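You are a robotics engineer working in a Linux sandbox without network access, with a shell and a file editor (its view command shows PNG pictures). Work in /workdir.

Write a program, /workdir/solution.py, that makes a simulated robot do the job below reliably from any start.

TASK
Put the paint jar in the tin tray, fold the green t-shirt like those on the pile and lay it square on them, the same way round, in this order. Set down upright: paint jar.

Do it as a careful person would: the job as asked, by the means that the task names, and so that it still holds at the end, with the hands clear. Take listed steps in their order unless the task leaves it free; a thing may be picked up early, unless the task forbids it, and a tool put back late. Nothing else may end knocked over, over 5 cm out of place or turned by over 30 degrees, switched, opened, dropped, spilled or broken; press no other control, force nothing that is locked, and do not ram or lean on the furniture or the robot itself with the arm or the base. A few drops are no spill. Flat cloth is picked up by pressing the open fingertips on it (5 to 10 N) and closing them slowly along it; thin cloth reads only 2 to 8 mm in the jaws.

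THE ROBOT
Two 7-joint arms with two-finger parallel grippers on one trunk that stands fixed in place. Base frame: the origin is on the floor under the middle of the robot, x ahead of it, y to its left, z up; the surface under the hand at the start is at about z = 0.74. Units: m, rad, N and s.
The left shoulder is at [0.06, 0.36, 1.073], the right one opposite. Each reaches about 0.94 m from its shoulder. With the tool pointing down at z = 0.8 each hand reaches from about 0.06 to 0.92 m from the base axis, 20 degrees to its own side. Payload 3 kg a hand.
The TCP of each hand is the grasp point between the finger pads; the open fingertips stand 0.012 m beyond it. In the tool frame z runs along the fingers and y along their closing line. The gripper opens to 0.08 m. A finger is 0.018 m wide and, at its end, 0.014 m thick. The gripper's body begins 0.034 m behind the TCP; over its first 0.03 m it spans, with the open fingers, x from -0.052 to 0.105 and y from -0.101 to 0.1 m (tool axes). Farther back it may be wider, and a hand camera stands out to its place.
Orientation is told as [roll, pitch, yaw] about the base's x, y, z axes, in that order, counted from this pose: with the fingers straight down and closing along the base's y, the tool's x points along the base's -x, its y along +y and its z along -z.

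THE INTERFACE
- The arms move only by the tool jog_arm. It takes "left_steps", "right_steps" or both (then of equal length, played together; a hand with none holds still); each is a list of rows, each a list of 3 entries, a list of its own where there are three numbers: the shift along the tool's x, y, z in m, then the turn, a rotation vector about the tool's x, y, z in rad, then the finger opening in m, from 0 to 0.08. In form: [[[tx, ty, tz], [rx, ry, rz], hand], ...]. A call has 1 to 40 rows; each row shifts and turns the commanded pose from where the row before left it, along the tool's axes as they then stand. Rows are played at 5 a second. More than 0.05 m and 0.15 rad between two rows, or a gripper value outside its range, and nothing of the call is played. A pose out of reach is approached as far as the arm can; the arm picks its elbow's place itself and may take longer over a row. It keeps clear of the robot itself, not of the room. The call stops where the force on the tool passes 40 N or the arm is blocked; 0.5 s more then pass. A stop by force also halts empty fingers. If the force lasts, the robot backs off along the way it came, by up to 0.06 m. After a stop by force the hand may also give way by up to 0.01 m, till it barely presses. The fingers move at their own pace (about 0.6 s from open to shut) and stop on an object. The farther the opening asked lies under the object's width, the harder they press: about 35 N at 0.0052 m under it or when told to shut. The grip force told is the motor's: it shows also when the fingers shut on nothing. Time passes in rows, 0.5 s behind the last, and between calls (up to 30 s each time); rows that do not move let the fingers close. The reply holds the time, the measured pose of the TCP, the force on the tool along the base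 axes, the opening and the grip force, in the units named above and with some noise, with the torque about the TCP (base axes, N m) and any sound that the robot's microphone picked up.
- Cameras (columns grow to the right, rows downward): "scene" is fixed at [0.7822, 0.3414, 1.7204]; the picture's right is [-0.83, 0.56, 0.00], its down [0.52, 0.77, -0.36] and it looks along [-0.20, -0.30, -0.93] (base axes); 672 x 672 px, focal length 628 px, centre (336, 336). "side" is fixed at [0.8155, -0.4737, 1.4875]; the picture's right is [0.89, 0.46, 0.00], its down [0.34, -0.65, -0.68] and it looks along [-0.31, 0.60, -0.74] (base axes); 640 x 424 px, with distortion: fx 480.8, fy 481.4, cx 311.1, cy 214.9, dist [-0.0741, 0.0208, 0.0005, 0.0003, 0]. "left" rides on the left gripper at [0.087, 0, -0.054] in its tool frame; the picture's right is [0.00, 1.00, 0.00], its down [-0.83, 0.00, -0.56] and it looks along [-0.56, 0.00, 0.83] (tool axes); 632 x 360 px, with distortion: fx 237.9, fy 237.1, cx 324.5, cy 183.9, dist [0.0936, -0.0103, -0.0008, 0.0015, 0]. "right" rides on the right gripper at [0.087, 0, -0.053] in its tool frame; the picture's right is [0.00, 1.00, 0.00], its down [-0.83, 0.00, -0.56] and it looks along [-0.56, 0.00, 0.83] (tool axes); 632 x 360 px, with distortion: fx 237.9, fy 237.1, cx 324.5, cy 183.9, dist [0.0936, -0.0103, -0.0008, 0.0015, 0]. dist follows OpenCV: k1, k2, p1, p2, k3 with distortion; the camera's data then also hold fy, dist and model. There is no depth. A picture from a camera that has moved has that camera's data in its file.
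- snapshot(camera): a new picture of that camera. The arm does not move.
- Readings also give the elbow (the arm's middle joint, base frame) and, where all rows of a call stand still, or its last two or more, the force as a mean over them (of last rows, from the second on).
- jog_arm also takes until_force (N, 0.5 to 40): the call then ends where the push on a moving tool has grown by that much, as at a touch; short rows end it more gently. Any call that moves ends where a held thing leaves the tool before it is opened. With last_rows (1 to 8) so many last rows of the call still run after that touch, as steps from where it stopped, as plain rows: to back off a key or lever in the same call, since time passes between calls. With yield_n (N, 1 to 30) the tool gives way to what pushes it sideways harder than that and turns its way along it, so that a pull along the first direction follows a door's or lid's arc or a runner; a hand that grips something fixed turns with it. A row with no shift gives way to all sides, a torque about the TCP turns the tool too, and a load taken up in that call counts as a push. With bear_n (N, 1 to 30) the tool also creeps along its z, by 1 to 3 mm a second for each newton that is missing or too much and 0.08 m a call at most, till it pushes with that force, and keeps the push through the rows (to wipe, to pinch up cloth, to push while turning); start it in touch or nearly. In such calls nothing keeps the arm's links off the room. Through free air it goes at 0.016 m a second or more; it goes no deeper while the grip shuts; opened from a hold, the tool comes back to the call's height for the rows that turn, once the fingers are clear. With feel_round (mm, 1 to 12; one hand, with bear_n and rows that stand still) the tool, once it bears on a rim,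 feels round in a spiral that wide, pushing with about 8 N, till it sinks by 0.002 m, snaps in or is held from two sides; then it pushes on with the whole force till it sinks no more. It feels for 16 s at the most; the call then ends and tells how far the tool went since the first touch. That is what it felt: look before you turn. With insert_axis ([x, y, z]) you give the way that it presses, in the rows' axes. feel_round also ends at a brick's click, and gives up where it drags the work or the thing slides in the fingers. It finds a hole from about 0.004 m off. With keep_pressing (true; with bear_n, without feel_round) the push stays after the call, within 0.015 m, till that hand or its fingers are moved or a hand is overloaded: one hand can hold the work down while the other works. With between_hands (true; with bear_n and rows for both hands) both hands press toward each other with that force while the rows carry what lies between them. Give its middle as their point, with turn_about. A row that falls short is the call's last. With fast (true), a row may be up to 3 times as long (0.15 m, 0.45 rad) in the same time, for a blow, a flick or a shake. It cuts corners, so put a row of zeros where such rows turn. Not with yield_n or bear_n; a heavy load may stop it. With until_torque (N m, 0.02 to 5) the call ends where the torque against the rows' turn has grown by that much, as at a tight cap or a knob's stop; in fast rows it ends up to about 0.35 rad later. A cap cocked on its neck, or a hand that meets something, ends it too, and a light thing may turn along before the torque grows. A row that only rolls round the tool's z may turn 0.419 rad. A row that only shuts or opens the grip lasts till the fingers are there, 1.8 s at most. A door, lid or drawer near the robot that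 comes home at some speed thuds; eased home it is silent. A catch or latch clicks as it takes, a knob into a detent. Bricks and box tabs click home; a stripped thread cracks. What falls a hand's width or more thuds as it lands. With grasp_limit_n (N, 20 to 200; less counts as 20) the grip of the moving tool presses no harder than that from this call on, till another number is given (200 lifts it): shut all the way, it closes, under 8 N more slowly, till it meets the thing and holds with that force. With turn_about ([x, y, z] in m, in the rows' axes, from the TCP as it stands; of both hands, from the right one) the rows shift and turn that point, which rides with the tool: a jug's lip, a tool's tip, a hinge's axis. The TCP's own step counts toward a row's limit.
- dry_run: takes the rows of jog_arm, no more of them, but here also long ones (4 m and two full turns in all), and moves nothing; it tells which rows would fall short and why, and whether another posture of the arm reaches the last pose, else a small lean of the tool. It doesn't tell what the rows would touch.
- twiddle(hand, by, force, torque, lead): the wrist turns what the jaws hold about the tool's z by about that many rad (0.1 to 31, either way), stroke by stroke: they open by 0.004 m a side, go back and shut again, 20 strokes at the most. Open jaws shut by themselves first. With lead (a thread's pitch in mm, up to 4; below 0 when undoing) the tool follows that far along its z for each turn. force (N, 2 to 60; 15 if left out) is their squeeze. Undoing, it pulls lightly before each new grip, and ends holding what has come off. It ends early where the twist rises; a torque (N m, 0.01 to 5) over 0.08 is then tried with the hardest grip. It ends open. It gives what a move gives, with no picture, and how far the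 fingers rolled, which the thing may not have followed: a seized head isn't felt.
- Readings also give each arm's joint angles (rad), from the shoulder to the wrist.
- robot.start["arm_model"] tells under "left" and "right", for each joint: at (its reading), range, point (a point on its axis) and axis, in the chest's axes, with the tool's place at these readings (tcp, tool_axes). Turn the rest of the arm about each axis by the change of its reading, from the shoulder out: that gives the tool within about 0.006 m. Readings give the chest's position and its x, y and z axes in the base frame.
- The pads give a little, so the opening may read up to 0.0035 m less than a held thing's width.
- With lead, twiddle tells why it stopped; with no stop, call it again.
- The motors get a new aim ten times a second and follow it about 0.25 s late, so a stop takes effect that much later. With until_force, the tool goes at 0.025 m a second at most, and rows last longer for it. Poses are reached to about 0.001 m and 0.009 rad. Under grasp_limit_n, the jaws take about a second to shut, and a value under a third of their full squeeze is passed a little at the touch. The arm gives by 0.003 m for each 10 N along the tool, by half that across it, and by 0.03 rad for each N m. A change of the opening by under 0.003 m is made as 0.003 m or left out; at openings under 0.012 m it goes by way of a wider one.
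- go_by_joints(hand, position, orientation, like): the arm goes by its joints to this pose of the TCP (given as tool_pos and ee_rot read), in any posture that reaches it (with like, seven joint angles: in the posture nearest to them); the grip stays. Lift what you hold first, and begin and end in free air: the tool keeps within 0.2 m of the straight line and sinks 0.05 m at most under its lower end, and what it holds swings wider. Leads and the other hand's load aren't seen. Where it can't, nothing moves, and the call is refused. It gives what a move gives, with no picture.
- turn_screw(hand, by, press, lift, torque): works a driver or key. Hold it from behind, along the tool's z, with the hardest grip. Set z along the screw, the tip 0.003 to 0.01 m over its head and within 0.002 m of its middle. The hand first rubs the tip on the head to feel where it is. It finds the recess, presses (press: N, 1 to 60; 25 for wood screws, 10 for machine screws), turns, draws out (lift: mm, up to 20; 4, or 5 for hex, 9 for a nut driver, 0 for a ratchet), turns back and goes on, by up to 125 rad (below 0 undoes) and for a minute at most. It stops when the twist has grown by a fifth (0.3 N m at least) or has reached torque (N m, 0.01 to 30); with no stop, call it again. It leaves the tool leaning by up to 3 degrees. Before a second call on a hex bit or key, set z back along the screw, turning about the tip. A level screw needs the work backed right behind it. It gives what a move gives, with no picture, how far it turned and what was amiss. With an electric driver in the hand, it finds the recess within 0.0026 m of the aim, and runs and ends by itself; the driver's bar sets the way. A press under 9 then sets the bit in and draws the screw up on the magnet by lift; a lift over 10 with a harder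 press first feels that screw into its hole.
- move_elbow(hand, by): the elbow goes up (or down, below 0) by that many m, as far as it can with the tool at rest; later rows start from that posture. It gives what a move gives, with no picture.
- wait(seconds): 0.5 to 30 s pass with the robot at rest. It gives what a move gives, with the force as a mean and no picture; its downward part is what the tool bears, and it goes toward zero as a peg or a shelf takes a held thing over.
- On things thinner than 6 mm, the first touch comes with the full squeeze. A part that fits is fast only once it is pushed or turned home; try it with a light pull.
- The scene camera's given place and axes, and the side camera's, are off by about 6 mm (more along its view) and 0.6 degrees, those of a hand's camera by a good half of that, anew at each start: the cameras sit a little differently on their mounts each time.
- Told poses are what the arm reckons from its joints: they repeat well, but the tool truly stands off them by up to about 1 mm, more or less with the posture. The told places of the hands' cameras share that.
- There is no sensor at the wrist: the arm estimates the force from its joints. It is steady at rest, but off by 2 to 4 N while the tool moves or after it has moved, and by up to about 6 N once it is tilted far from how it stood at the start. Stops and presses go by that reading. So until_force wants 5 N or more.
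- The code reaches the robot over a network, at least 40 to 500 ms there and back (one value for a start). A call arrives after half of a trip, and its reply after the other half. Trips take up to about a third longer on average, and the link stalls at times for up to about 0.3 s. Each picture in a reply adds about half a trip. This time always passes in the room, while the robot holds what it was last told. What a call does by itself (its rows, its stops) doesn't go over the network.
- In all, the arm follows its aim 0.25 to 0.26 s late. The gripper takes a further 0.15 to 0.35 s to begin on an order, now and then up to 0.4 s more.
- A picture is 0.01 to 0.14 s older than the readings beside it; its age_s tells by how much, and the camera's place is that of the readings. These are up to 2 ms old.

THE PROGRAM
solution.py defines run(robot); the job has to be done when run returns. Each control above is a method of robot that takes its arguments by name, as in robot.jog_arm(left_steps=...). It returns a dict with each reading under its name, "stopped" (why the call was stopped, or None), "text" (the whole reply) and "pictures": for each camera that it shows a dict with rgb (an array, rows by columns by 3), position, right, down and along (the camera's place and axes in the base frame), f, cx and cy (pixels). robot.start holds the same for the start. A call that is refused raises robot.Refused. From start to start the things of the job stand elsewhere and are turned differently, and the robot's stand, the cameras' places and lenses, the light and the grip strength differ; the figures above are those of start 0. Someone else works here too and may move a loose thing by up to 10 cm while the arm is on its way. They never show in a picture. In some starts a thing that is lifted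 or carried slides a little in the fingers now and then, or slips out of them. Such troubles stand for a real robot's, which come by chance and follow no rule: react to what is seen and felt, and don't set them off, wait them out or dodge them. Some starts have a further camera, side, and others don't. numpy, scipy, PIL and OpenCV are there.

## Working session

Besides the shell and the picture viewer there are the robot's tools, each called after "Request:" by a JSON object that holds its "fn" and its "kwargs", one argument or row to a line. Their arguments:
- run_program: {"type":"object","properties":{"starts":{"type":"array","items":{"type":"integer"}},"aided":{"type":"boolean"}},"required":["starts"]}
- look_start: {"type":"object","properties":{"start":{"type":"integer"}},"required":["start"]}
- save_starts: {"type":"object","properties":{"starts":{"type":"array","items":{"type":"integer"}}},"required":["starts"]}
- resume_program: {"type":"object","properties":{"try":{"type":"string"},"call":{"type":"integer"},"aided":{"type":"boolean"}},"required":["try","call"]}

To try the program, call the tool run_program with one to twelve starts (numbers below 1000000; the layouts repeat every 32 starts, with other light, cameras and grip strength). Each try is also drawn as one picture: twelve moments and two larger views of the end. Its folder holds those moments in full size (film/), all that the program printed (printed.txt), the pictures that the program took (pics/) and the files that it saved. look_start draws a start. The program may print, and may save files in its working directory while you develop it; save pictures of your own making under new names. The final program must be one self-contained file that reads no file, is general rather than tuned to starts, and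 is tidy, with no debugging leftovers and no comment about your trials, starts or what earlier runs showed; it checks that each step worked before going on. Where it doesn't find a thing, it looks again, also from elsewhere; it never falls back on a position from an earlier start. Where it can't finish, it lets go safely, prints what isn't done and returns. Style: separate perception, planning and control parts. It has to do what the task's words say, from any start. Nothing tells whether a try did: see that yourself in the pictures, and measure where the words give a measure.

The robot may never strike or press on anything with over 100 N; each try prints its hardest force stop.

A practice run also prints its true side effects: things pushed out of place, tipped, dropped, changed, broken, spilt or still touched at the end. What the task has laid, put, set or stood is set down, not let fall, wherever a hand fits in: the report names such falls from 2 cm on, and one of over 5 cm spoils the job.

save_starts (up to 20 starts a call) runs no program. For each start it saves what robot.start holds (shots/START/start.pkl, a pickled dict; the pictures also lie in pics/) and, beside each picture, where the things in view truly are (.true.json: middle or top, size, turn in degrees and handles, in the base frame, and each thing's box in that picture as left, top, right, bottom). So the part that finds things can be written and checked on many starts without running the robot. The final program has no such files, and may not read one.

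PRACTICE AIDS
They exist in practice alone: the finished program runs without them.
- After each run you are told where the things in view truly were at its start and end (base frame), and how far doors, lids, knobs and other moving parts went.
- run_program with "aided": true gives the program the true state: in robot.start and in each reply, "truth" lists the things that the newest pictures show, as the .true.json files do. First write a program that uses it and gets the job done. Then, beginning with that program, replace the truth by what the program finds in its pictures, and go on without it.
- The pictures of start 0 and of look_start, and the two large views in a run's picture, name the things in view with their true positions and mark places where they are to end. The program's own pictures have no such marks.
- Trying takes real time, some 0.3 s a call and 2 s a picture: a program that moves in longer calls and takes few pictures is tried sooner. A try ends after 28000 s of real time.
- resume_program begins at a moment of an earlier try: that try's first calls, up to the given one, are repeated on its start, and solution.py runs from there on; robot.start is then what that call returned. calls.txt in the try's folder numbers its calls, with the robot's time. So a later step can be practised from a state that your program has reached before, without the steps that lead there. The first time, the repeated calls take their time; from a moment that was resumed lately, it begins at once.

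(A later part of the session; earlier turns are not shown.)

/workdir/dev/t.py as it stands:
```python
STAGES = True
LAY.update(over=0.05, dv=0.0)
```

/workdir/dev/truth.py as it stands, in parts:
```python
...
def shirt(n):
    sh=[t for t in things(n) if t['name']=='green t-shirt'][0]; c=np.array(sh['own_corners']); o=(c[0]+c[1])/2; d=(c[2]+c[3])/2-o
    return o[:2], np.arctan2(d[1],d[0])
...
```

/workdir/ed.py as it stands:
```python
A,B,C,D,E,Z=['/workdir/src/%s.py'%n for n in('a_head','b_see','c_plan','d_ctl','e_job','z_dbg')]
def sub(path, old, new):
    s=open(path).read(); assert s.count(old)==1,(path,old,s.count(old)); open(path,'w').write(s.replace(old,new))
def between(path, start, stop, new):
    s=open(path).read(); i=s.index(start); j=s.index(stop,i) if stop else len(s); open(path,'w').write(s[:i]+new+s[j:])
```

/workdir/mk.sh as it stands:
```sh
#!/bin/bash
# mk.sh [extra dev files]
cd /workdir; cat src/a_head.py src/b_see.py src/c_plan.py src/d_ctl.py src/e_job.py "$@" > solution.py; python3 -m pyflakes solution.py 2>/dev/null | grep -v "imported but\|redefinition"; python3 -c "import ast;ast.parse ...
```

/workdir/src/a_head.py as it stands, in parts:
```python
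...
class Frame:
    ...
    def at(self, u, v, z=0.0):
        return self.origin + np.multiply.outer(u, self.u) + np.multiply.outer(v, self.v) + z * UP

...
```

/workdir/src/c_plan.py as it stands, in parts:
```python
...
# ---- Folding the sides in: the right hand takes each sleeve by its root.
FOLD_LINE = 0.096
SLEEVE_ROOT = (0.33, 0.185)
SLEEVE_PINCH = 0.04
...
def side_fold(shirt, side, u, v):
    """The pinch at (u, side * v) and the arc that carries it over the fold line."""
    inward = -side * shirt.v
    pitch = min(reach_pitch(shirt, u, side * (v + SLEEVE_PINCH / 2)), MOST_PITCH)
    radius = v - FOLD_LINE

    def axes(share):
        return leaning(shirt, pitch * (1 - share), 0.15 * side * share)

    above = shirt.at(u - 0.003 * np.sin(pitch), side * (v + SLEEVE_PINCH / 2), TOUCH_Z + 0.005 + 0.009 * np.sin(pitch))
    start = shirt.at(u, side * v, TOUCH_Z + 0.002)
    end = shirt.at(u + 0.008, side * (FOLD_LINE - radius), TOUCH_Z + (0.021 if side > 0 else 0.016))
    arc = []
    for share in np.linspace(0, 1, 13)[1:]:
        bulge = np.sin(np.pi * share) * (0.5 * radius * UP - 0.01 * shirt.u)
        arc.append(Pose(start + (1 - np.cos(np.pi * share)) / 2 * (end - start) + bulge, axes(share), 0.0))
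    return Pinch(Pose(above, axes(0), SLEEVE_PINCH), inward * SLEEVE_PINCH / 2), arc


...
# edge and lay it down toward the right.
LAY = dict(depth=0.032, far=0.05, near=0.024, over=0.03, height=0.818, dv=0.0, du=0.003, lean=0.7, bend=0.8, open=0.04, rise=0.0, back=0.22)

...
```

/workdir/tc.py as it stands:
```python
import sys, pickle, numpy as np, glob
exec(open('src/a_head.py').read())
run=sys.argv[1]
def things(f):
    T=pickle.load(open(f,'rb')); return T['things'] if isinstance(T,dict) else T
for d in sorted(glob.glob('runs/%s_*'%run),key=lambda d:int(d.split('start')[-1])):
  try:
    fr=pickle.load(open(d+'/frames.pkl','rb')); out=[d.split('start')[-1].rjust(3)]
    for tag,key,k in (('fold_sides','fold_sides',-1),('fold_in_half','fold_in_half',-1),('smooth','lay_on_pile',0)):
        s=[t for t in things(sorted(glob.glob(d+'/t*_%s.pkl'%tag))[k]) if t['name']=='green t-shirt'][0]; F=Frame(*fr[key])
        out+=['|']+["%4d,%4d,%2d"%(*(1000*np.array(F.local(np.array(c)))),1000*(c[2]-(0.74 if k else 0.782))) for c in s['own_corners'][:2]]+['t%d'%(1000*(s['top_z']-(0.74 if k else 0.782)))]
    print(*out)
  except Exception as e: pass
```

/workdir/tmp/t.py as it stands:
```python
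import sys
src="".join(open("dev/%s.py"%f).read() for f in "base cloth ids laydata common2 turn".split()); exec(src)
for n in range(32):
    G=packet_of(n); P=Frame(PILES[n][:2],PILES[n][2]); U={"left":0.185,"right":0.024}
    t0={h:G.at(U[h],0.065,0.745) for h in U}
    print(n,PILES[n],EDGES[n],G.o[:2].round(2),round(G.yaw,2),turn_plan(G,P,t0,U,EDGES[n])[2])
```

```bash
cd /workdir && python3 vv.py 040 strip,packet 1,20,30,59; python3 tc.py 040 2>&1 | head -30
```

```text
  1 |    8, -69, 7   10,  80, 8 t34 |  189, -61,28  179,  55,20 t41 |   92,  97,-7   72, -56, 6 t41
  6 |    8, -76, 6    8,  77, 6 t35 |  173, -75,29  180,  61,28 t49 |   85,  57, 6   74, -79, 5 t42
 10 |    6, -80, 8    1,  74, 6 t34 |  175, -76,31  190,  61,20 t44 |   82,  47, 1   84, -62, 7 t39
 19 |    6, -83,11    5,  73, 7 t35 |  183, -80,26  184,  61,26 t45 |   92,  28, 1   86, -67, 3 t40
 20 |    3, -67, 7    9,  86, 7 t37 |  194, -62,32  176,  62,30 t45 |   62,  60, 1   69, -82, 4 t39
 21 |   -3, -75, 7    1,  82, 6 t35 |  181, -73,32  186,  61,19 t48 |   79,  60, 1   81, -76, 7 t41
 23 |    9, -71, 7   14,  84,11 t40 |  176, -71,33  165,  60,26 t47 |   56,  48, 3   50, -85, 6 t40
 26 |    6, -78, 6    6,  72, 8 t39 |  189, -66,20  189,  60,25 t42 |   97,  63, 3   87, -64, 4 t43
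 28 |    2, -83,10    0,  70, 6 t39 |  187, -78,27  182,  62,24 t45 |   98,  51, 1   81, -68, 7 t41
 29 |    8, -80, 8    6,  67, 6 t35 |  178, -75,30  181,  65,24 t48 |  105,  87,-11   83, -65,11 t44
 30 |    5, -72, 7    9,  78, 6 t40 |  196, -59,26  175,  73,22 t37 |   82,  69, 1   68, -89, 4 t45
 59 |    2, -78, 7   -1,  86, 7 t36 |  192, -59,28  191,  65,29 t44 |   95,  82,-14   89, -93, 6 t40
```

View /workdir/tmp/a.png

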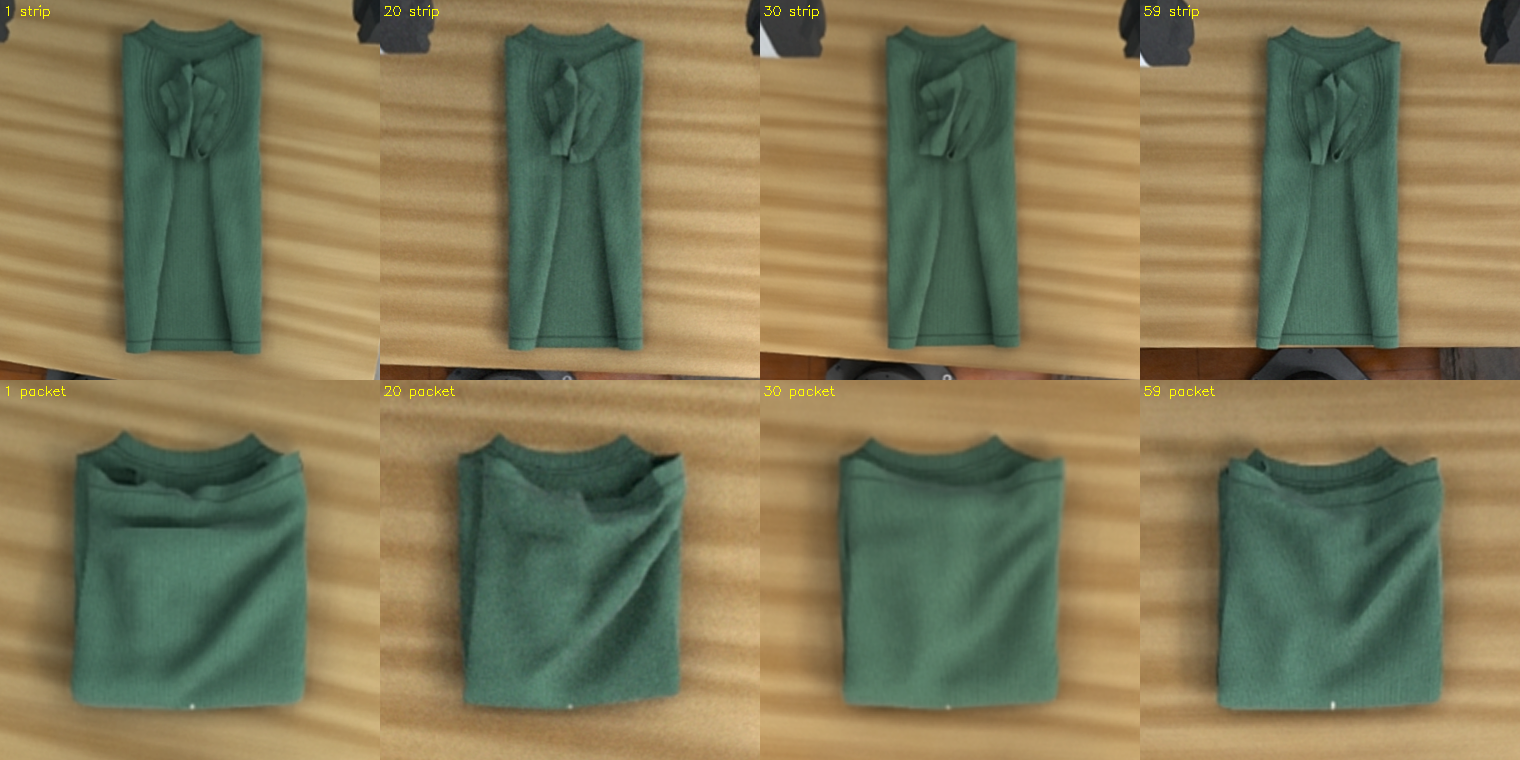

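```bash
cd /workdir && ls runs/040_start30/film | tail -6; python3 - <<'E'
import cv2,glob,numpy as np
ims=[]
for s in (30,1,6,26):
    im=cv2.imread('runs/040_start%d/film.png'%s); print(im.shape)
    h=im.shape[0]; ims.append(im[int(h*0.58):])
im=np.vstack([np.hstack(ims[:2]),np.hstack(ims[2:])]); k=1900/im.shape[1]
cv2.imwrite('tmp/a.png',cv2.resize(im,None,fx=k,fy=k,interpolation=cv2.INTER_AREA))
E
```

```text
06_87s.png
07_102s.png
08_106s.png
09_117s.png
10_140s.png
11_155s.png
(1000, 1280, 3)
(1000, 1280, 3)
(1000, 1280, 3)
(1000, 1280, 3)
```

View /workdir/tmp/a.png

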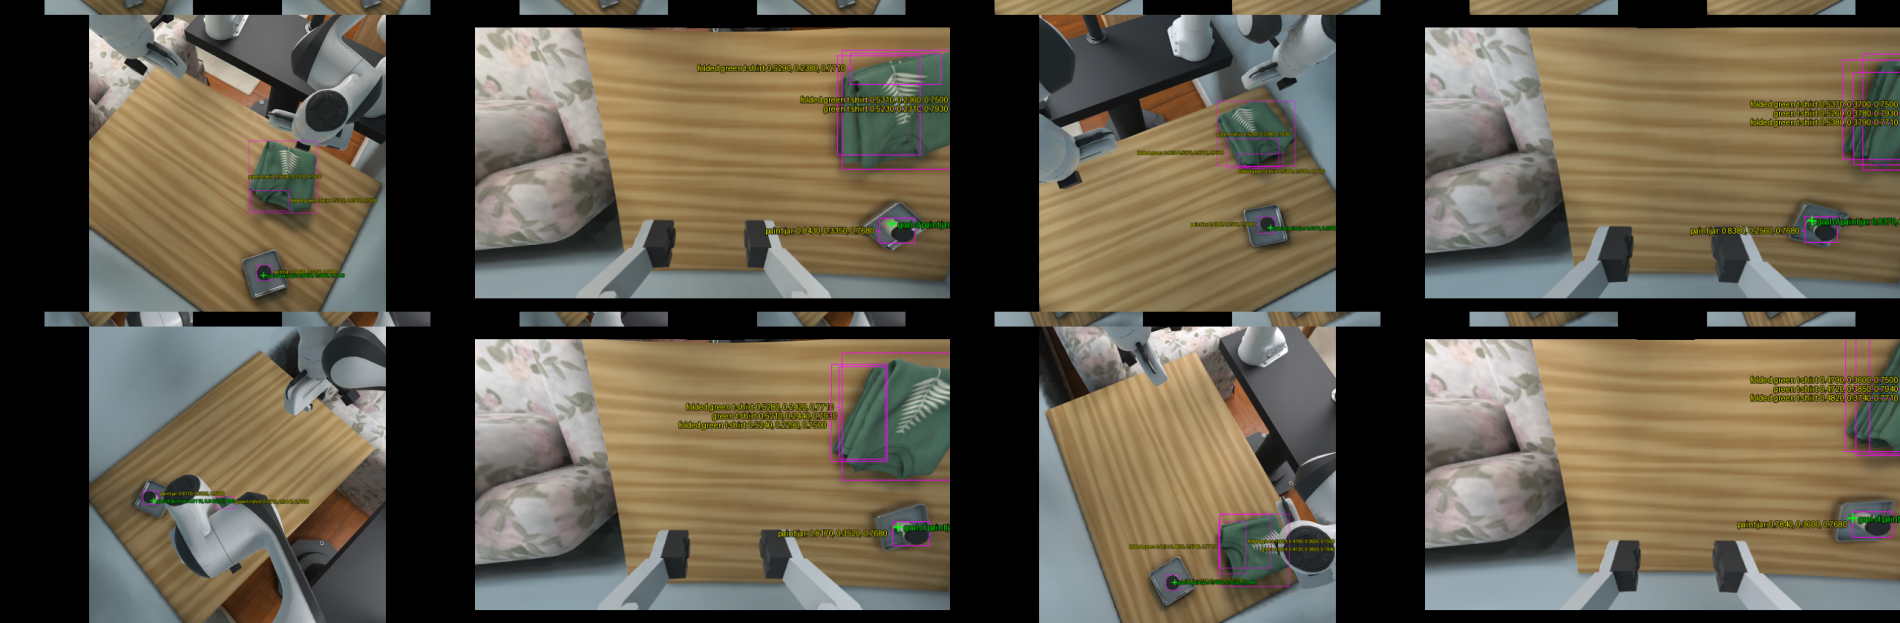

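```bash
cd /workdir && python3 - <<'E'
exec(open('/workdir/ed.py').read())
sub(C,'FOLD_LINE = 0.096\n','FOLD_LINE, FOLD_SKEW = 0.092, 0.006\n')
sub(C,'end = shirt.at(u + 0.008,','end = shirt.at(u + FOLD_SKEW,')
sub(C,'over=0.03,','over=0.05,')
E
echo "STAGES = False" > dev/t.py; ./mk.sh src/z_dbg.py dev/t.py
```

```text
(no output)
```

Request:
{"fn": "run_program", "kwargs": {
  "starts": [20,30,1,31,25,2,5,8,13,16,24,11],
  "aided": true
}}

```text
start 20: the program ran to its end; ended at 151 s after 83 calls; force stops 0; side effects: none; picture: runs/041_start20/film.png
truly, at the start (base frame, m): paint jar middle [0.787, 0.154, 0.764], turned 171.0 degrees; tin tray top [0.82, 0.343, 0.744], turned -57.0 degrees; green t-shirt middle [0.605, -0.183, 0.742], its own corners (two of the hem, then the upper outer ends) [[0.379, -0.357, 0.742], [0.368, -0.025, 0.742], [0.711, 0.073, 0.743], [0.729, -0.431, 0.743]], the middle of its top edge [0.808, -0.176, 0.742], 100% lying open; folded green t-shirt middle [0.516, 0.228, 0.771], turned -81.0 degrees; folded green t-shirt middle [0.518, 0.226, 0.75], turned -83.0 degrees; tin tray middle [0.82, 0.343, 0.75], turned -57.0 degrees
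truly, at the end (base frame, m): paint jar middle [0.818, 0.339, 0.768], turned 171.0 degrees; tin tray top [0.82, 0.343, 0.744], turned -57.0 degrees; green t-shirt middle [0.504, 0.22, 0.794], its own corners (two of the hem, then the upper outer ends) [[0.571, 0.286, 0.783], [0.604, 0.146, 0.786], [0.52, 0.277, 0.796], [0.517, 0.211, 0.783]], the middle of its top edge [0.619, 0.228, 0.783], 28% lying open; folded green t-shirt middle [0.516, 0.228, 0.771], turned -81.0 degrees; folded green t-shirt middle [0.518, 0.226, 0.75], turned -83.0 degrees
B(len 0.441 w 0.180 0.175) B(len 0.226 w 0.180 0.180)

start 30: the program ran to its end; ended at 153 s after 83 calls; force stops 0; side effects: none; picture: runs/041_start30/film.png
truly, at the start (base frame, m): paint jar middle [0.715, 0.168, 0.764], turned -178.0 degrees; tin tray top [0.843, 0.34, 0.744], turned -130.0 degrees; green t-shirt middle [0.599, -0.161, 0.742], its own corners (two of the hem, then the upper outer ends) [[0.381, -0.344, 0.742], [0.355, -0.012, 0.742], [0.694, 0.1, 0.743], [0.733, -0.403, 0.743]], the middle of its top edge [0.801, -0.145, 0.742], 100% lying open; folded green t-shirt middle [0.529, 0.238, 0.771], turned -77.0 degrees; folded green t-shirt middle [0.531, 0.236, 0.75], turned -79.0 degrees; tin tray middle [0.843, 0.34, 0.75], turned -130.0 degrees
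truly, at the end (base frame, m): paint jar middle [0.842, 0.336, 0.768], turned -179.0 degrees; tin tray top [0.843, 0.34, 0.744], turned -130.0 degrees; green t-shirt middle [0.521, 0.232, 0.793], its own corners (two of the hem, then the upper outer ends) [[0.584, 0.33, 0.783], [0.617, 0.167, 0.786], [0.569, 0.217, 0.787], [0.552, 0.234, 0.783]], the middle of its top edge [0.634, 0.25, 0.783], 29% lying open; folded green t-shirt middle [0.529, 0.238, 0.771], turned -77.0 degrees; folded green t-shirt middle [0.531, 0.236, 0.75], turned -79.0 degrees
B(len 0.435 w 0.176 0.173) B(len 0.221 w 0.179 0.183)

start 1: the program ran to its end; ended at 137 s after 76 calls; force stops 0; side effects: none; picture: runs/041_start1/film.png
truly, at the start (base frame, m): paint jar middle [0.612, 0.181, 0.764], turned -23.0 degrees; tin tray top [0.837, 0.258, 0.744], turned -104.0 degrees; green t-shirt middle [0.628, -0.182, 0.742], its own corners (two of the hem, then the upper outer ends) [[0.427, -0.384, 0.742], [0.372, -0.056, 0.742], [0.7, 0.086, 0.743], [0.783, -0.412, 0.743]], the middle of its top edge [0.828, -0.149, 0.742], 100% lying open; folded green t-shirt middle [0.538, 0.379, 0.771], turned -89.0 degrees; folded green t-shirt middle [0.537, 0.37, 0.75], turned -92.0 degrees; tin tray middle [0.837, 0.258, 0.75], turned -104.0 degrees
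truly, at the end (base frame, m): paint jar middle [0.839, 0.255, 0.768], turned -24.0 degrees; tin tray top [0.837, 0.258, 0.744], turned -104.0 degrees; green t-shirt middle [0.528, 0.38, 0.793], its own corners (two of the hem, then the upper outer ends) [[0.633, 0.456, 0.783], [0.602, 0.286, 0.787], [0.56, 0.414, 0.792], [0.565, 0.347, 0.783]], the middle of its top edge [0.643, 0.382, 0.783], 30% lying open; folded green t-shirt middle [0.538, 0.379, 0.771], turned -89.0 degrees; folded green t-shirt middle [0.537, 0.37, 0.75], turned -92.0 degrees
B(len 0.451 w 0.181 0.178) B(len 0.235 w 0.188 0.180)

start 31: the program ran to its end; ended at 149 s after 89 calls; force stops 0; side effects: none; picture: runs/041_start31/film.png
truly, at the start (base frame, m): paint jar middle [0.769, 0.119, 0.764], turned 55.0 degrees; tin tray top [0.719, 0.353, 0.744], turned -125.0 degrees; green t-shirt middle [0.55, -0.159, 0.742], its own corners (two of the hem, then the upper outer ends) [[0.341, -0.353, 0.742], [0.3, -0.023, 0.742], [0.633, 0.105, 0.743], [0.695, -0.396, 0.743]], the middle of its top edge [0.751, -0.134, 0.742], 100% lying open; folded green t-shirt middle [0.419, 0.309, 0.771], turned -93.0 degrees; folded green t-shirt middle [0.417, 0.298, 0.75], turned -96.0 degrees; tin tray middle [0.719, 0.353, 0.75], turned -125.0 degrees
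truly, at the end (base frame, m): paint jar middle [0.718, 0.353, 0.768], turned 55.0 degrees; tin tray top [0.719, 0.353, 0.744], turned -125.0 degrees; green t-shirt middle [0.399, 0.309, 0.794], its own corners (two of the hem, then the upper outer ends) [[0.496, 0.378, 0.783], [0.496, 0.227, 0.787], [0.409, 0.331, 0.794], [0.381, 0.301, 0.783]], the middle of its top edge [0.509, 0.314, 0.783], 28% lying open; folded green t-shirt middle [0.419, 0.309, 0.771], turned -93.0 degrees; folded green t-shirt middle [0.417, 0.298, 0.75], turned -96.0 degrees
B(len 0.439 w 0.173 0.173) B(len 0.218 w 0.182 0.176)

start 25: the program ran to its end; ended at 144 s after 76 calls; force stops 0; side effects: none; picture: runs/041_start25/film.png
truly, at the start (base frame, m): paint jar middle [0.701, 0.183, 0.764], turned 18.0 degrees; tin tray top [0.723, 0.324, 0.744], turned -75.0 degrees; green t-shirt middle [0.511, -0.137, 0.742], its own corners (two of the hem, then the upper outer ends) [[0.273, -0.295, 0.742], [0.286, 0.038, 0.742], [0.636, 0.11, 0.743], [0.616, -0.394, 0.743]], the middle of its top edge [0.714, -0.145, 0.742], 100% lying open; folded green t-shirt middle [0.431, 0.298, 0.771], turned -86.0 degrees; folded green t-shirt middle [0.433, 0.292, 0.75], turned -88.0 degrees; tin tray middle [0.723, 0.324, 0.75], turned -75.0 degrees
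truly, at the end (base frame, m): paint jar middle [0.72, 0.322, 0.768], turned 18.0 degrees; tin tray top [0.723, 0.324, 0.744], turned -75.0 degrees; green t-shirt middle [0.418, 0.293, 0.793], its own corners (two of the hem, then the upper outer ends) [[0.513, 0.373, 0.783], [0.505, 0.229, 0.787], [0.455, 0.278, 0.787], [0.436, 0.259, 0.783]], the middle of its top edge [0.531, 0.308, 0.783], 28% lying open; folded green t-shirt middle [0.431, 0.298, 0.771], turned -86.0 degrees; folded green t-shirt middle [0.433, 0.292, 0.75], turned -88.0 degrees
B(len 0.432 w 0.175 0.170) B(len 0.222 w 0.175 0.180)

start 2: the program ran to its end; ended at 168 s after 91 calls; force stops 0; side effects: none; picture: runs/041_start2/film.png
truly, at the start (base frame, m): paint jar middle [0.718, 0.163, 0.764], turned 61.0 degrees; tin tray top [0.758, 0.363, 0.744], turned -104.0 degrees; green t-shirt middle [0.644, -0.183, 0.742], its own corners (two of the hem, then the upper outer ends) [[0.411, -0.347, 0.742], [0.414, -0.014, 0.742], [0.762, 0.068, 0.743], [0.756, -0.437, 0.743]], the middle of its top edge [0.847, -0.185, 0.742], 100% lying open; folded green t-shirt middle [0.522, 0.376, 0.771], turned -82.0 degrees; folded green t-shirt middle [0.524, 0.373, 0.75], turned -84.0 degrees; tin tray middle [0.758, 0.363, 0.75], turned -104.0 degrees
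truly, at the end (base frame, m): paint jar middle [0.756, 0.361, 0.768], turned 56.0 degrees; tin tray top [0.758, 0.363, 0.744], turned -104.0 degrees; green t-shirt middle [0.509, 0.378, 0.795], its own corners (two of the hem, then the upper outer ends) [[0.589, 0.482, 0.777], [0.608, 0.304, 0.787], [0.547, 0.373, 0.786], [0.489, 0.399, 0.784]], the middle of its top edge [0.614, 0.399, 0.788], 28% lying open; folded green t-shirt middle [0.522, 0.376, 0.771], turned -82.0 degrees; folded green t-shirt middle [0.524, 0.373, 0.75], turned -84.0 degrees; tin tray middle [0.758, 0.363, 0.75], turned -104.0 degrees
B(len 0.425 w 0.172 0.164) B(len 0.213 w 0.171 0.169)

start 5: the program ran to its end; ended at 163 s after 93 calls; force stops 0; side effects: none; picture: runs/041_start5/film.png
truly, at the start (base frame, m): paint jar middle [0.752, 0.16, 0.764], turned 116.0 degrees; tin tray top [0.812, 0.373, 0.744], turned -120.0 degrees; green t-shirt middle [0.717, -0.141, 0.742], its own corners (two of the hem, then the upper outer ends) [[0.47, -0.282, 0.742], [0.504, 0.049, 0.742], [0.857, 0.099, 0.743], [0.805, -0.403, 0.743]], the middle of its top edge [0.919, -0.161, 0.742], 100% lying open; folded green t-shirt middle [0.568, 0.3, 0.771], turned -79.0 degrees; folded green t-shirt middle [0.57, 0.298, 0.75], turned -81.0 degrees
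truly, at the end (base frame, m): paint jar middle [0.813, 0.369, 0.768], turned 117.0 degrees; tin tray top [0.812, 0.373, 0.744], turned -120.0 degrees; green t-shirt middle [0.545, 0.295, 0.794], its own corners (two of the hem, then the upper outer ends) [[0.627, 0.363, 0.783], [0.673, 0.258, 0.786], [0.579, 0.272, 0.787], [0.514, 0.293, 0.783]], the middle of its top edge [0.645, 0.32, 0.789], 28% lying open; folded green t-shirt middle [0.568, 0.3, 0.771], turned -79.0 degrees; folded green t-shirt middle [0.57, 0.298, 0.75], turned -81.0 degrees; tin tray middle [0.812, 0.373, 0.75], turned -120.0 degrees
B(len 0.433 w 0.180 0.171) B(len 0.211 w 0.185 0.182)

start 8: the program ran to its end; ended at 149 s after 78 calls; force stops 0; side effects: none; picture: runs/041_start8/film.png
truly, at the start (base frame, m): paint jar middle [0.715, 0.158, 0.764], turned -130.0 degrees; tin tray top [0.783, 0.349, 0.744], turned -92.0 degrees; green t-shirt middle [0.632, -0.173, 0.742], its own corners (two of the hem, then the upper outer ends) [[0.435, -0.379, 0.742], [0.374, -0.052, 0.742], [0.698, 0.096, 0.743], [0.791, -0.4, 0.743]], the middle of its top edge [0.831, -0.136, 0.742], 100% lying open; folded green t-shirt middle [0.523, 0.34, 0.771], turned -72.0 degrees; folded green t-shirt middle [0.525, 0.335, 0.75], turned -75.0 degrees; tin tray middle [0.783, 0.349, 0.75], turned -92.0 degrees
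truly, at the end (base frame, m): paint jar middle [0.782, 0.355, 0.768], turned -131.0 degrees; tin tray top [0.783, 0.349, 0.744], turned -92.0 degrees; green t-shirt middle [0.51, 0.334, 0.792], its own corners (two of the hem, then the upper outer ends) [[0.585, 0.458, 0.78], [0.61, 0.261, 0.788], [0.537, 0.389, 0.791], [0.533, 0.308, 0.783]], the middle of its top edge [0.611, 0.376, 0.785], 30% lying open; folded green t-shirt middle [0.523, 0.34, 0.771], turned -72.0 degrees; folded green t-shirt middle [0.525, 0.335, 0.75], turned -75.0 degrees; tin tray middle [0.783, 0.349, 0.75], turned -92.0 degrees
B(len 0.444 w 0.174 0.175) B(len 0.228 w 0.179 0.176)

start 13: the program ran to its end; ended at 155 s after 89 calls; force stops 0; side effects: none; picture: runs/041_start13/film.png
truly, at the start (base frame, m): paint jar middle [0.626, 0.203, 0.764], turned -127.0 degrees; tin tray top [0.683, 0.376, 0.744], turned -113.0 degrees; green t-shirt middle [0.494, -0.108, 0.742], its own corners (two of the hem, then the upper outer ends) [[0.27, -0.284, 0.742], [0.256, 0.049, 0.742], [0.598, 0.149, 0.743], [0.619, -0.355, 0.743]], the middle of its top edge [0.697, -0.099, 0.742], 100% lying open; folded green t-shirt middle [0.427, 0.287, 0.771], turned -96.0 degrees; tin tray middle [0.683, 0.376, 0.75], turned -113.0 degrees; folded green t-shirt middle [0.424, 0.273, 0.75], turned -99.0 degrees
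truly, at the end (base frame, m): paint jar middle [0.689, 0.373, 0.768], turned -127.0 degrees; tin tray top [0.683, 0.376, 0.744], turned -113.0 degrees; green t-shirt middle [0.384, 0.303, 0.796], its own corners (two of the hem, then the upper outer ends) [[0.302, 0.31, 0.759], [0.367, 0.333, 0.79], [0.437, 0.321, 0.783], [0.392, 0.301, 0.783]], the middle of its top edge [0.52, 0.282, 0.783], 30% lying open; folded green t-shirt middle [0.427, 0.287, 0.771], turned -96.0 degrees; folded green t-shirt middle [0.424, 0.273, 0.75], turned -99.0 degrees; tin tray middle [0.683, 0.376, 0.75], turned -113.0 degrees
B(len 0.446 w 0.175 0.179) B(len 0.229 w 0.187 0.197)

start 16: the program ran to its end; ended at 167 s after 82 calls; force stops 0; side effects: none; picture: runs/041_start16/film.png
truly, at the start (base frame, m): paint jar middle [0.647, 0.151, 0.764], turned 70.0 degrees; tin tray top [0.721, 0.323, 0.744], turned -54.0 degrees; green t-shirt middle [0.64, -0.186, 0.742], its own corners (two of the hem, then the upper outer ends) [[0.406, -0.349, 0.742], [0.412, -0.016, 0.742], [0.759, 0.064, 0.743], [0.75, -0.44, 0.743]], the middle of its top edge [0.843, -0.19, 0.742], 100% lying open; folded green t-shirt middle [0.472, 0.367, 0.771], turned -88.0 degrees; folded green t-shirt middle [0.472, 0.359, 0.75], turned -90.0 degrees; tin tray middle [0.721, 0.323, 0.75], turned -54.0 degrees
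truly, at the end (base frame, m): paint jar middle [0.72, 0.318, 0.768], turned 70.0 degrees; tin tray top [0.722, 0.323, 0.744], turned -54.0 degrees; green t-shirt middle [0.466, 0.364, 0.792], its own corners (two of the hem, then the upper outer ends) [[0.563, 0.457, 0.783], [0.562, 0.272, 0.78], [0.494, 0.404, 0.791], [0.505, 0.362, 0.783]], the middle of its top edge [0.581, 0.358, 0.783], 31% lying open; folded green t-shirt middle [0.472, 0.37, 0.771], turned -88.0 degrees; folded green t-shirt middle [0.472, 0.362, 0.75], turned -90.0 degrees; tin tray middle [0.722, 0.323, 0.75], turned -54.0 degrees
B(len 0.440 w 0.181 0.176) B(len 0.226 w 0.186 0.182)

start 24: the program ran to its end; ended at 150 s after 82 calls; force stops 0; side effects: none; picture: runs/041_start24/film.png
truly, at the start (base frame, m): paint jar middle [0.785, 0.175, 0.764], turned 89.0 degrees; tin tray top [0.817, 0.362, 0.744], turned -107.0 degrees; green t-shirt middle [0.657, -0.148, 0.742], its own corners (two of the hem, then the upper outer ends) [[0.493, -0.381, 0.742], [0.383, -0.067, 0.742], [0.682, 0.128, 0.743], [0.848, -0.349, 0.743]], the middle of its top edge [0.848, -0.081, 0.742], 100% lying open; folded green t-shirt middle [0.524, 0.378, 0.771], turned -80.0 degrees; folded green t-shirt middle [0.526, 0.376, 0.75], turned -82.0 degrees; tin tray middle [0.817, 0.362, 0.75], turned -107.0 degrees
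truly, at the end (base frame, m): paint jar middle [0.817, 0.365, 0.768], turned 89.0 degrees; tin tray top [0.817, 0.362, 0.744], turned -107.0 degrees; green t-shirt middle [0.519, 0.379, 0.793], its own corners (two of the hem, then the upper outer ends) [[0.604, 0.486, 0.771], [0.627, 0.303, 0.787], [0.546, 0.412, 0.791], [0.554, 0.367, 0.783]], the middle of its top edge [0.627, 0.397, 0.784], 30% lying open; folded green t-shirt middle [0.524, 0.378, 0.771], turned -80.0 degrees; folded green t-shirt middle [0.526, 0.376, 0.75], turned -82.0 degrees
B(len 0.437 w 0.182 0.178) B(len 0.219 w 0.186 0.180)

start 11: the program ran to its end; ended at 188 s after 99 calls; force stops 0; side effects: none; picture: runs/041_start11/film.png
truly, at the start (base frame, m): paint jar middle [0.64, 0.182, 0.764], turned 101.0 degrees; tin tray top [0.83, 0.35, 0.744], turned -85.0 degrees; green t-shirt middle [0.701, -0.177, 0.742], its own corners (two of the hem, then the upper outer ends) [[0.46, -0.329, 0.742], [0.48, 0.003, 0.742], [0.83, 0.069, 0.743], [0.801, -0.435, 0.743]], the middle of its top edge [0.904, -0.188, 0.742], 100% lying open; folded green t-shirt middle [0.567, 0.358, 0.771], turned -99.0 degrees; folded green t-shirt middle [0.564, 0.345, 0.75], turned -102.0 degrees; tin tray middle [0.83, 0.35, 0.75], turned -85.0 degrees
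truly, at the end (base frame, m): paint jar middle [0.834, 0.349, 0.768], turned 102.0 degrees; tin tray top [0.83, 0.35, 0.744], turned -85.0 degrees; green t-shirt middle [0.558, 0.36, 0.792], its own corners (two of the hem, then the upper outer ends) [[0.672, 0.424, 0.783], [0.641, 0.263, 0.787], [0.589, 0.403, 0.792], [0.551, 0.321, 0.783]], the middle of its top edge [0.666, 0.357, 0.79], 29% lying open; folded green t-shirt middle [0.572, 0.356, 0.771], turned -99.0 degrees; folded green t-shirt middle [0.571, 0.351, 0.75], turned -100.0 degrees; tin tray middle [0.83, 0.35, 0.75], turned -85.0 degrees
B(len 0.437 w 0.177 0.172) B(len 0.218 w 0.181 0.174)
```

```bash
cd /workdir && python3 tq.py last; python3 vv.py last pile0,pile-1
```

```text
  1 FL   90  107 FR   90  -97 NL  -93   85 NR -110  -88 rect 201 204 ext 205 201 neck  105    1 top 31
  2 FL   72  110 FR   89 -101 NL -108   68 NR  -98  -86 rect 186 212 ext 211 198 neck   94    9 top 41
  5 FL   66  101 FR   96  -92 NL -109   72 NR  -97 -107 rect 193 195 ext 208 205 neck   79    4 top 41
  8 FL   91  103 FR   68 -121 NL  -96   88 NR -106  -90 rect 185 226 ext 225 197 neck   94    7 top 33
 11 FL   83  107 FR   98 -100 NL -110   76 NR  -93  -99 rect 195 209 ext 208 208 neck   92   14 top 38
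 13 FL   67  112 FR   87  -95 NL -122   86 NR -104 -103 rect 192 209 ext 216 210 neck   93    4 top 55
 16 FL   88  110 FR   86 -114 NL -101   91 NR -100  -96 rect 190 225 ext 225 190 neck  108  -12 top 39
 20 FL   79   89 FR   86 -108 NL  -93   75 NR -108 -103 rect 194 198 ext 198 194 neck  101  -16 top 41
 24 FL   97  108 FR   89 -107 NL  -80   93 NR  -97  -96 rect 187 216 ext 215 194 neck  104    0 top 37
 25 FL   82   99 FR  102  -82 NL -120   71 NR  -96 -101 rect 182 204 ext 201 222 neck  100    2 top 31
 30 FL   77  113 FR   91 -104 NL  -97   74 NR  -91 -107 rect 183 218 ext 220 189 neck  105  -11 top 41
 31 FL   64  105 FR   83  -99 NL -113   64 NR -107  -99 rect 190 206 ext 205 196 neck   89    9 top 39
avg FL   80  105 FR   89 -102 NL -104   79 NR -101  -98 rect 190 210 ext 211 200 neck   97    1 top 39
 sd FL   10    6 FR    8    9 NL   11    9 NR    6    6 rect   5   9 ext   8   9 neck    7    9 top 6
```

View /workdir/tmp/a.png

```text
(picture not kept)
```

```bash
cd /workdir; grep -n "lift_edge\|lay_on_pile\|fold_in_half" runs/041_start13/log.txt | cut -c1-190; python3 - <<'E'
import cv2,glob,pickle,numpy as np
d='runs/041_start13'
ims=[]
for pat in ('v*_fold_sides','v*_fold_in_half','v*_lift_edge'):
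    for f in sorted(glob.glob(d+'/'+pat+'.pkl')):
        ims.append(np.ascontiguousarray(pickle.load(open(f,'rb'))[0]['rgb'][...,::-1])); print(f)
fs=sorted(glob.glob(d+'/film/*.png')); print(fs)
for f in fs[6:10]:
    im=cv2.imread(f); k=360/im.shape[0]; im=cv2.resize(im,None,fx=k,fy=k); c=np.zeros((360,632,3),np.uint8); c[:,:min(632,im.shape[1])]=im[:,:632]; ims.append(c)
while len(ims)%3: ims.append(0*ims[0])
cv2.imwrite('tmp/a.png',np.vstack([np.hstack(ims[i:i+3]) for i in range(0,len(ims),3)]))
E
```

```text
33:  54.5 fold_in_half   n13  gap 0.003 l [0.364 0.038 0.885] w0.0343 F[0 1 1] r [ 0.377 -0.256  0.884] w0.0338 F[-1  1  0] el 0.29 q 0.6 0.3 0.7 0.2 | 0.6 -0.4 0.5 0.4 | 
34:  56.1 fold_in_half   n5   gap 0.002 l [ 0.27  -0.047  0.764] w0.0343 F[-1  2  2] r [ 0.275 -0.182  0.765] w0.0341 F[0 1 0] el 0.19 q 0.6 0.6 1.0 -0.3 | 1.3 -0.4 2.1 0.3 | 
35:  58.5 fold_in_half   n9  {'bear_n': 8.7} gap 0.008 l [ 0.27  -0.05   0.758] w0.0343 F[-1  3  9] r [ 0.276 -0.18   0.759] w0.0338 F[-2  0 10] el 0.19 q 0.6 0.6 1.0 -0.3 | 1.3 -0.4 2.1 0.3
36:  59.9 fold_in_half   n4  {'bear_n': 8.7} gap 0.002 l [ 0.286 -0.05   0.758] w0.0024 F[-3  2  8] r [ 0.292 -0.179  0.759] w0.0036 F[-4  1 10] el 0.19 q 0.6 0.6 0.9 -0.2 | 1.2 -0.4 2.0 0.3
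37:  62.6 fold_in_half   n10  gap 0.004 l [ 0.356 -0.046  0.905] w0.0024 F[ 0  1 -2] r [ 0.361 -0.176  0.907] w0.0036 F[-2  0 -3] el 0.27 q 0.7 0.2 0.6 0.6 | 0.9 -0.5 0.4 0.7 | 
38:  65.6 fold_in_half   n12  gap 0.003 l [ 0.654 -0.046  0.779] w0.0024 F[0 1 0] r [ 0.66  -0.174  0.779] w0.0034 F[-2  1  0] el 0.21 q 0.5 0.0 0.5 0.9 | 0.6 -0.4 0.8 1.0 | 
39:  68.0 fold_in_half   n7   gap 0.002 l [ 0.693 -0.044  0.838] w0.0343 F[0 2 1] r [ 0.699 -0.172  0.838] w0.0343 F[-1  0  0] el 0.22 q 0.5 0.0 0.4 1.1 | 0.6 -0.5 0.7 1.2 | 
40:  72.2 fold_in_half   n17  gap 0.002 l [0.391 0.292 1.051] w0.0799 F[0 0 1] r [ 0.534 -0.105  1.081] w0.0799 F[-2  0  1] el 0.39 q 0.3 -0.1 -0.0 1.4 | 1.1 -0.7 0.2 1.5 | 
41:== fold_in_half B(len 0.229 w 0.187 0.197)
44:  75.9 lay_on_pile    swing right [0.178, 0.173, 0.284, 1.789, 0.098, 1.513, 0.4] clock: 75.9 left_tool_pos: [0.3916, 0.2909, 1.052] left_ee_rot: [0.0, 0.352, -0.
45:  79.0 lift_edge      n9   gap 0.003 l [0.644 0.062 0.901] w0.0401 F[-1  2  0] r [ 0.452 -0.112  0.897] w0.0398 F[ 0  1 -1] el 0.26 q 0.4 -0.0 0.4 1.0 | 0.2 0.3 -0.9 0.5 | 
46:  81.2 lift_edge      n4   gap 0.002 l [ 0.649 -0.016  0.768] w0.0401 F[0 0 1] r [ 0.487 -0.03   0.768] w0.0398 F[0 0 0] el 0.21 q 0.5 0.0 0.4 0.9 | 0.4 0.3 -1.2 0.5 | 
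47:  83.6 lift_edge      n9  {'bear_n': 8.2} gap 0.009 l [ 0.647 -0.018  0.759] w0.0401 F[-1  4  8] r [ 0.49  -0.032  0.761] w0.0396 F[-3  0  6] el 0.21 q 0.5 0.0 0.4 0.9 | 0.4 0.2 -1.2 0.5 
48:  85.0 lift_edge      n4  {'bear_n': 8.2} gap 0.003 l [ 0.648 -0.035  0.757] w0.0029 F[-1  1  6] r [ 0.492 -0.048  0.761] w0.0050 F[0 3 5] el 0.20 q 0.5 0.0 0.4 0.9 | 0.4 0.2 -1.3 0.5 | 
49:  86.5 lift_edge      n5   gap 0.003 l [ 0.65  -0.085  0.84 ] w0.0029 F[0 1 0] r [ 0.494 -0.1    0.844] w0.0048 F[0 1 0] el 0.20 q 0.6 0.0 0.3 1.0 | 0.2 0.2 -1.1 0.2 | 
50:== lift_edge 
51:  92.5 lay_on_pile    n26  gap 0.003 l [0.512 0.427 1.002] w0.0029 F[-2  0  0] r [0.35  0.436 0.995] w0.0046 F[-1  0  0] el 0.37 q 0.2 -0.4 -0.1 1.2 | 1.3 -0.1 -0.5 0.2 | 
52:  96.3 lay_on_pile    n16  gap 0.002 l [0.49  0.216 0.825] w0.0026 F[-1 -1  0] r [0.33  0.239 0.83 ] w0.0043 F[0 1 1] el 0.24 q 0.6 -0.1 -0.4 1.2 | 1.4 -0.3 -0.3 0.6 | 
53: 103.3 lay_on_pile    n8   gap 0.002 l [0.482 0.136 0.826] w0.0396 F[1 0 0] r [0.321 0.16  0.829] w0.0403 F[-2  0 -2] el 0.21 q 0.7 -0.1 -0.4 1.3 | 1.5 -0.3 -0.4 0.4 | 
54: 104.8 lay_on_pile    n4   gap 0.001 l [0.485 0.165 0.945] w0.0396 F[ 1 -2  0] r [0.307 0.021 0.899] w0.0403 F[ 0  0 -1] el 0.26 q 0.7 -0.1 -0.4 1.5 | 1.5 -0.5 -0.7 0.5 | 
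55: 106.8 lay_on_pile    swing left [0.236, -0.415, -0.042, 2.506, 0.017, 1.401, 0.087] clock: 106.8 left_tool_pos: [0.3862, 0.2909, 1.0519] left_ee_rot: [-0.002, 0.353
56: 109.8 lay_on_pile    swing right [0.159, 0.171, 0.171, 1.583, 0.07, 1.674, 0.328] clock: 109.8 left_tool_pos: [0.3865, 0.2907, 1.0521] left_ee_rot: [0.0, 0.353, -
57:== lay_on_pile 
runs/041_start13/v11_fold_sides.pkl
runs/041_start13/v12_fold_in_half.pkl
runs/041_start13/v14_lift_edge.pkl
['runs/041_start13/film/00_0s.png', 'runs/041_start13/film/01_11s.png', 'runs/041_start13/film/02_27s.png', 'runs/041_start13/film/03_42s.png', 'runs/041_start13/film/04_54s.png', 'runs/041_start13/film/05_66s.png', 'runs/041_start13/film/06_79s.png', 'runs/041_start13/film/07_93s.png', 'runs/041_start13/film/08_110s.png', 'runs/041_start13/film/09_125s.png', 'runs/041_start13/film/10_141s.png', 'runs/041_start13/film/11_155s.png']
```

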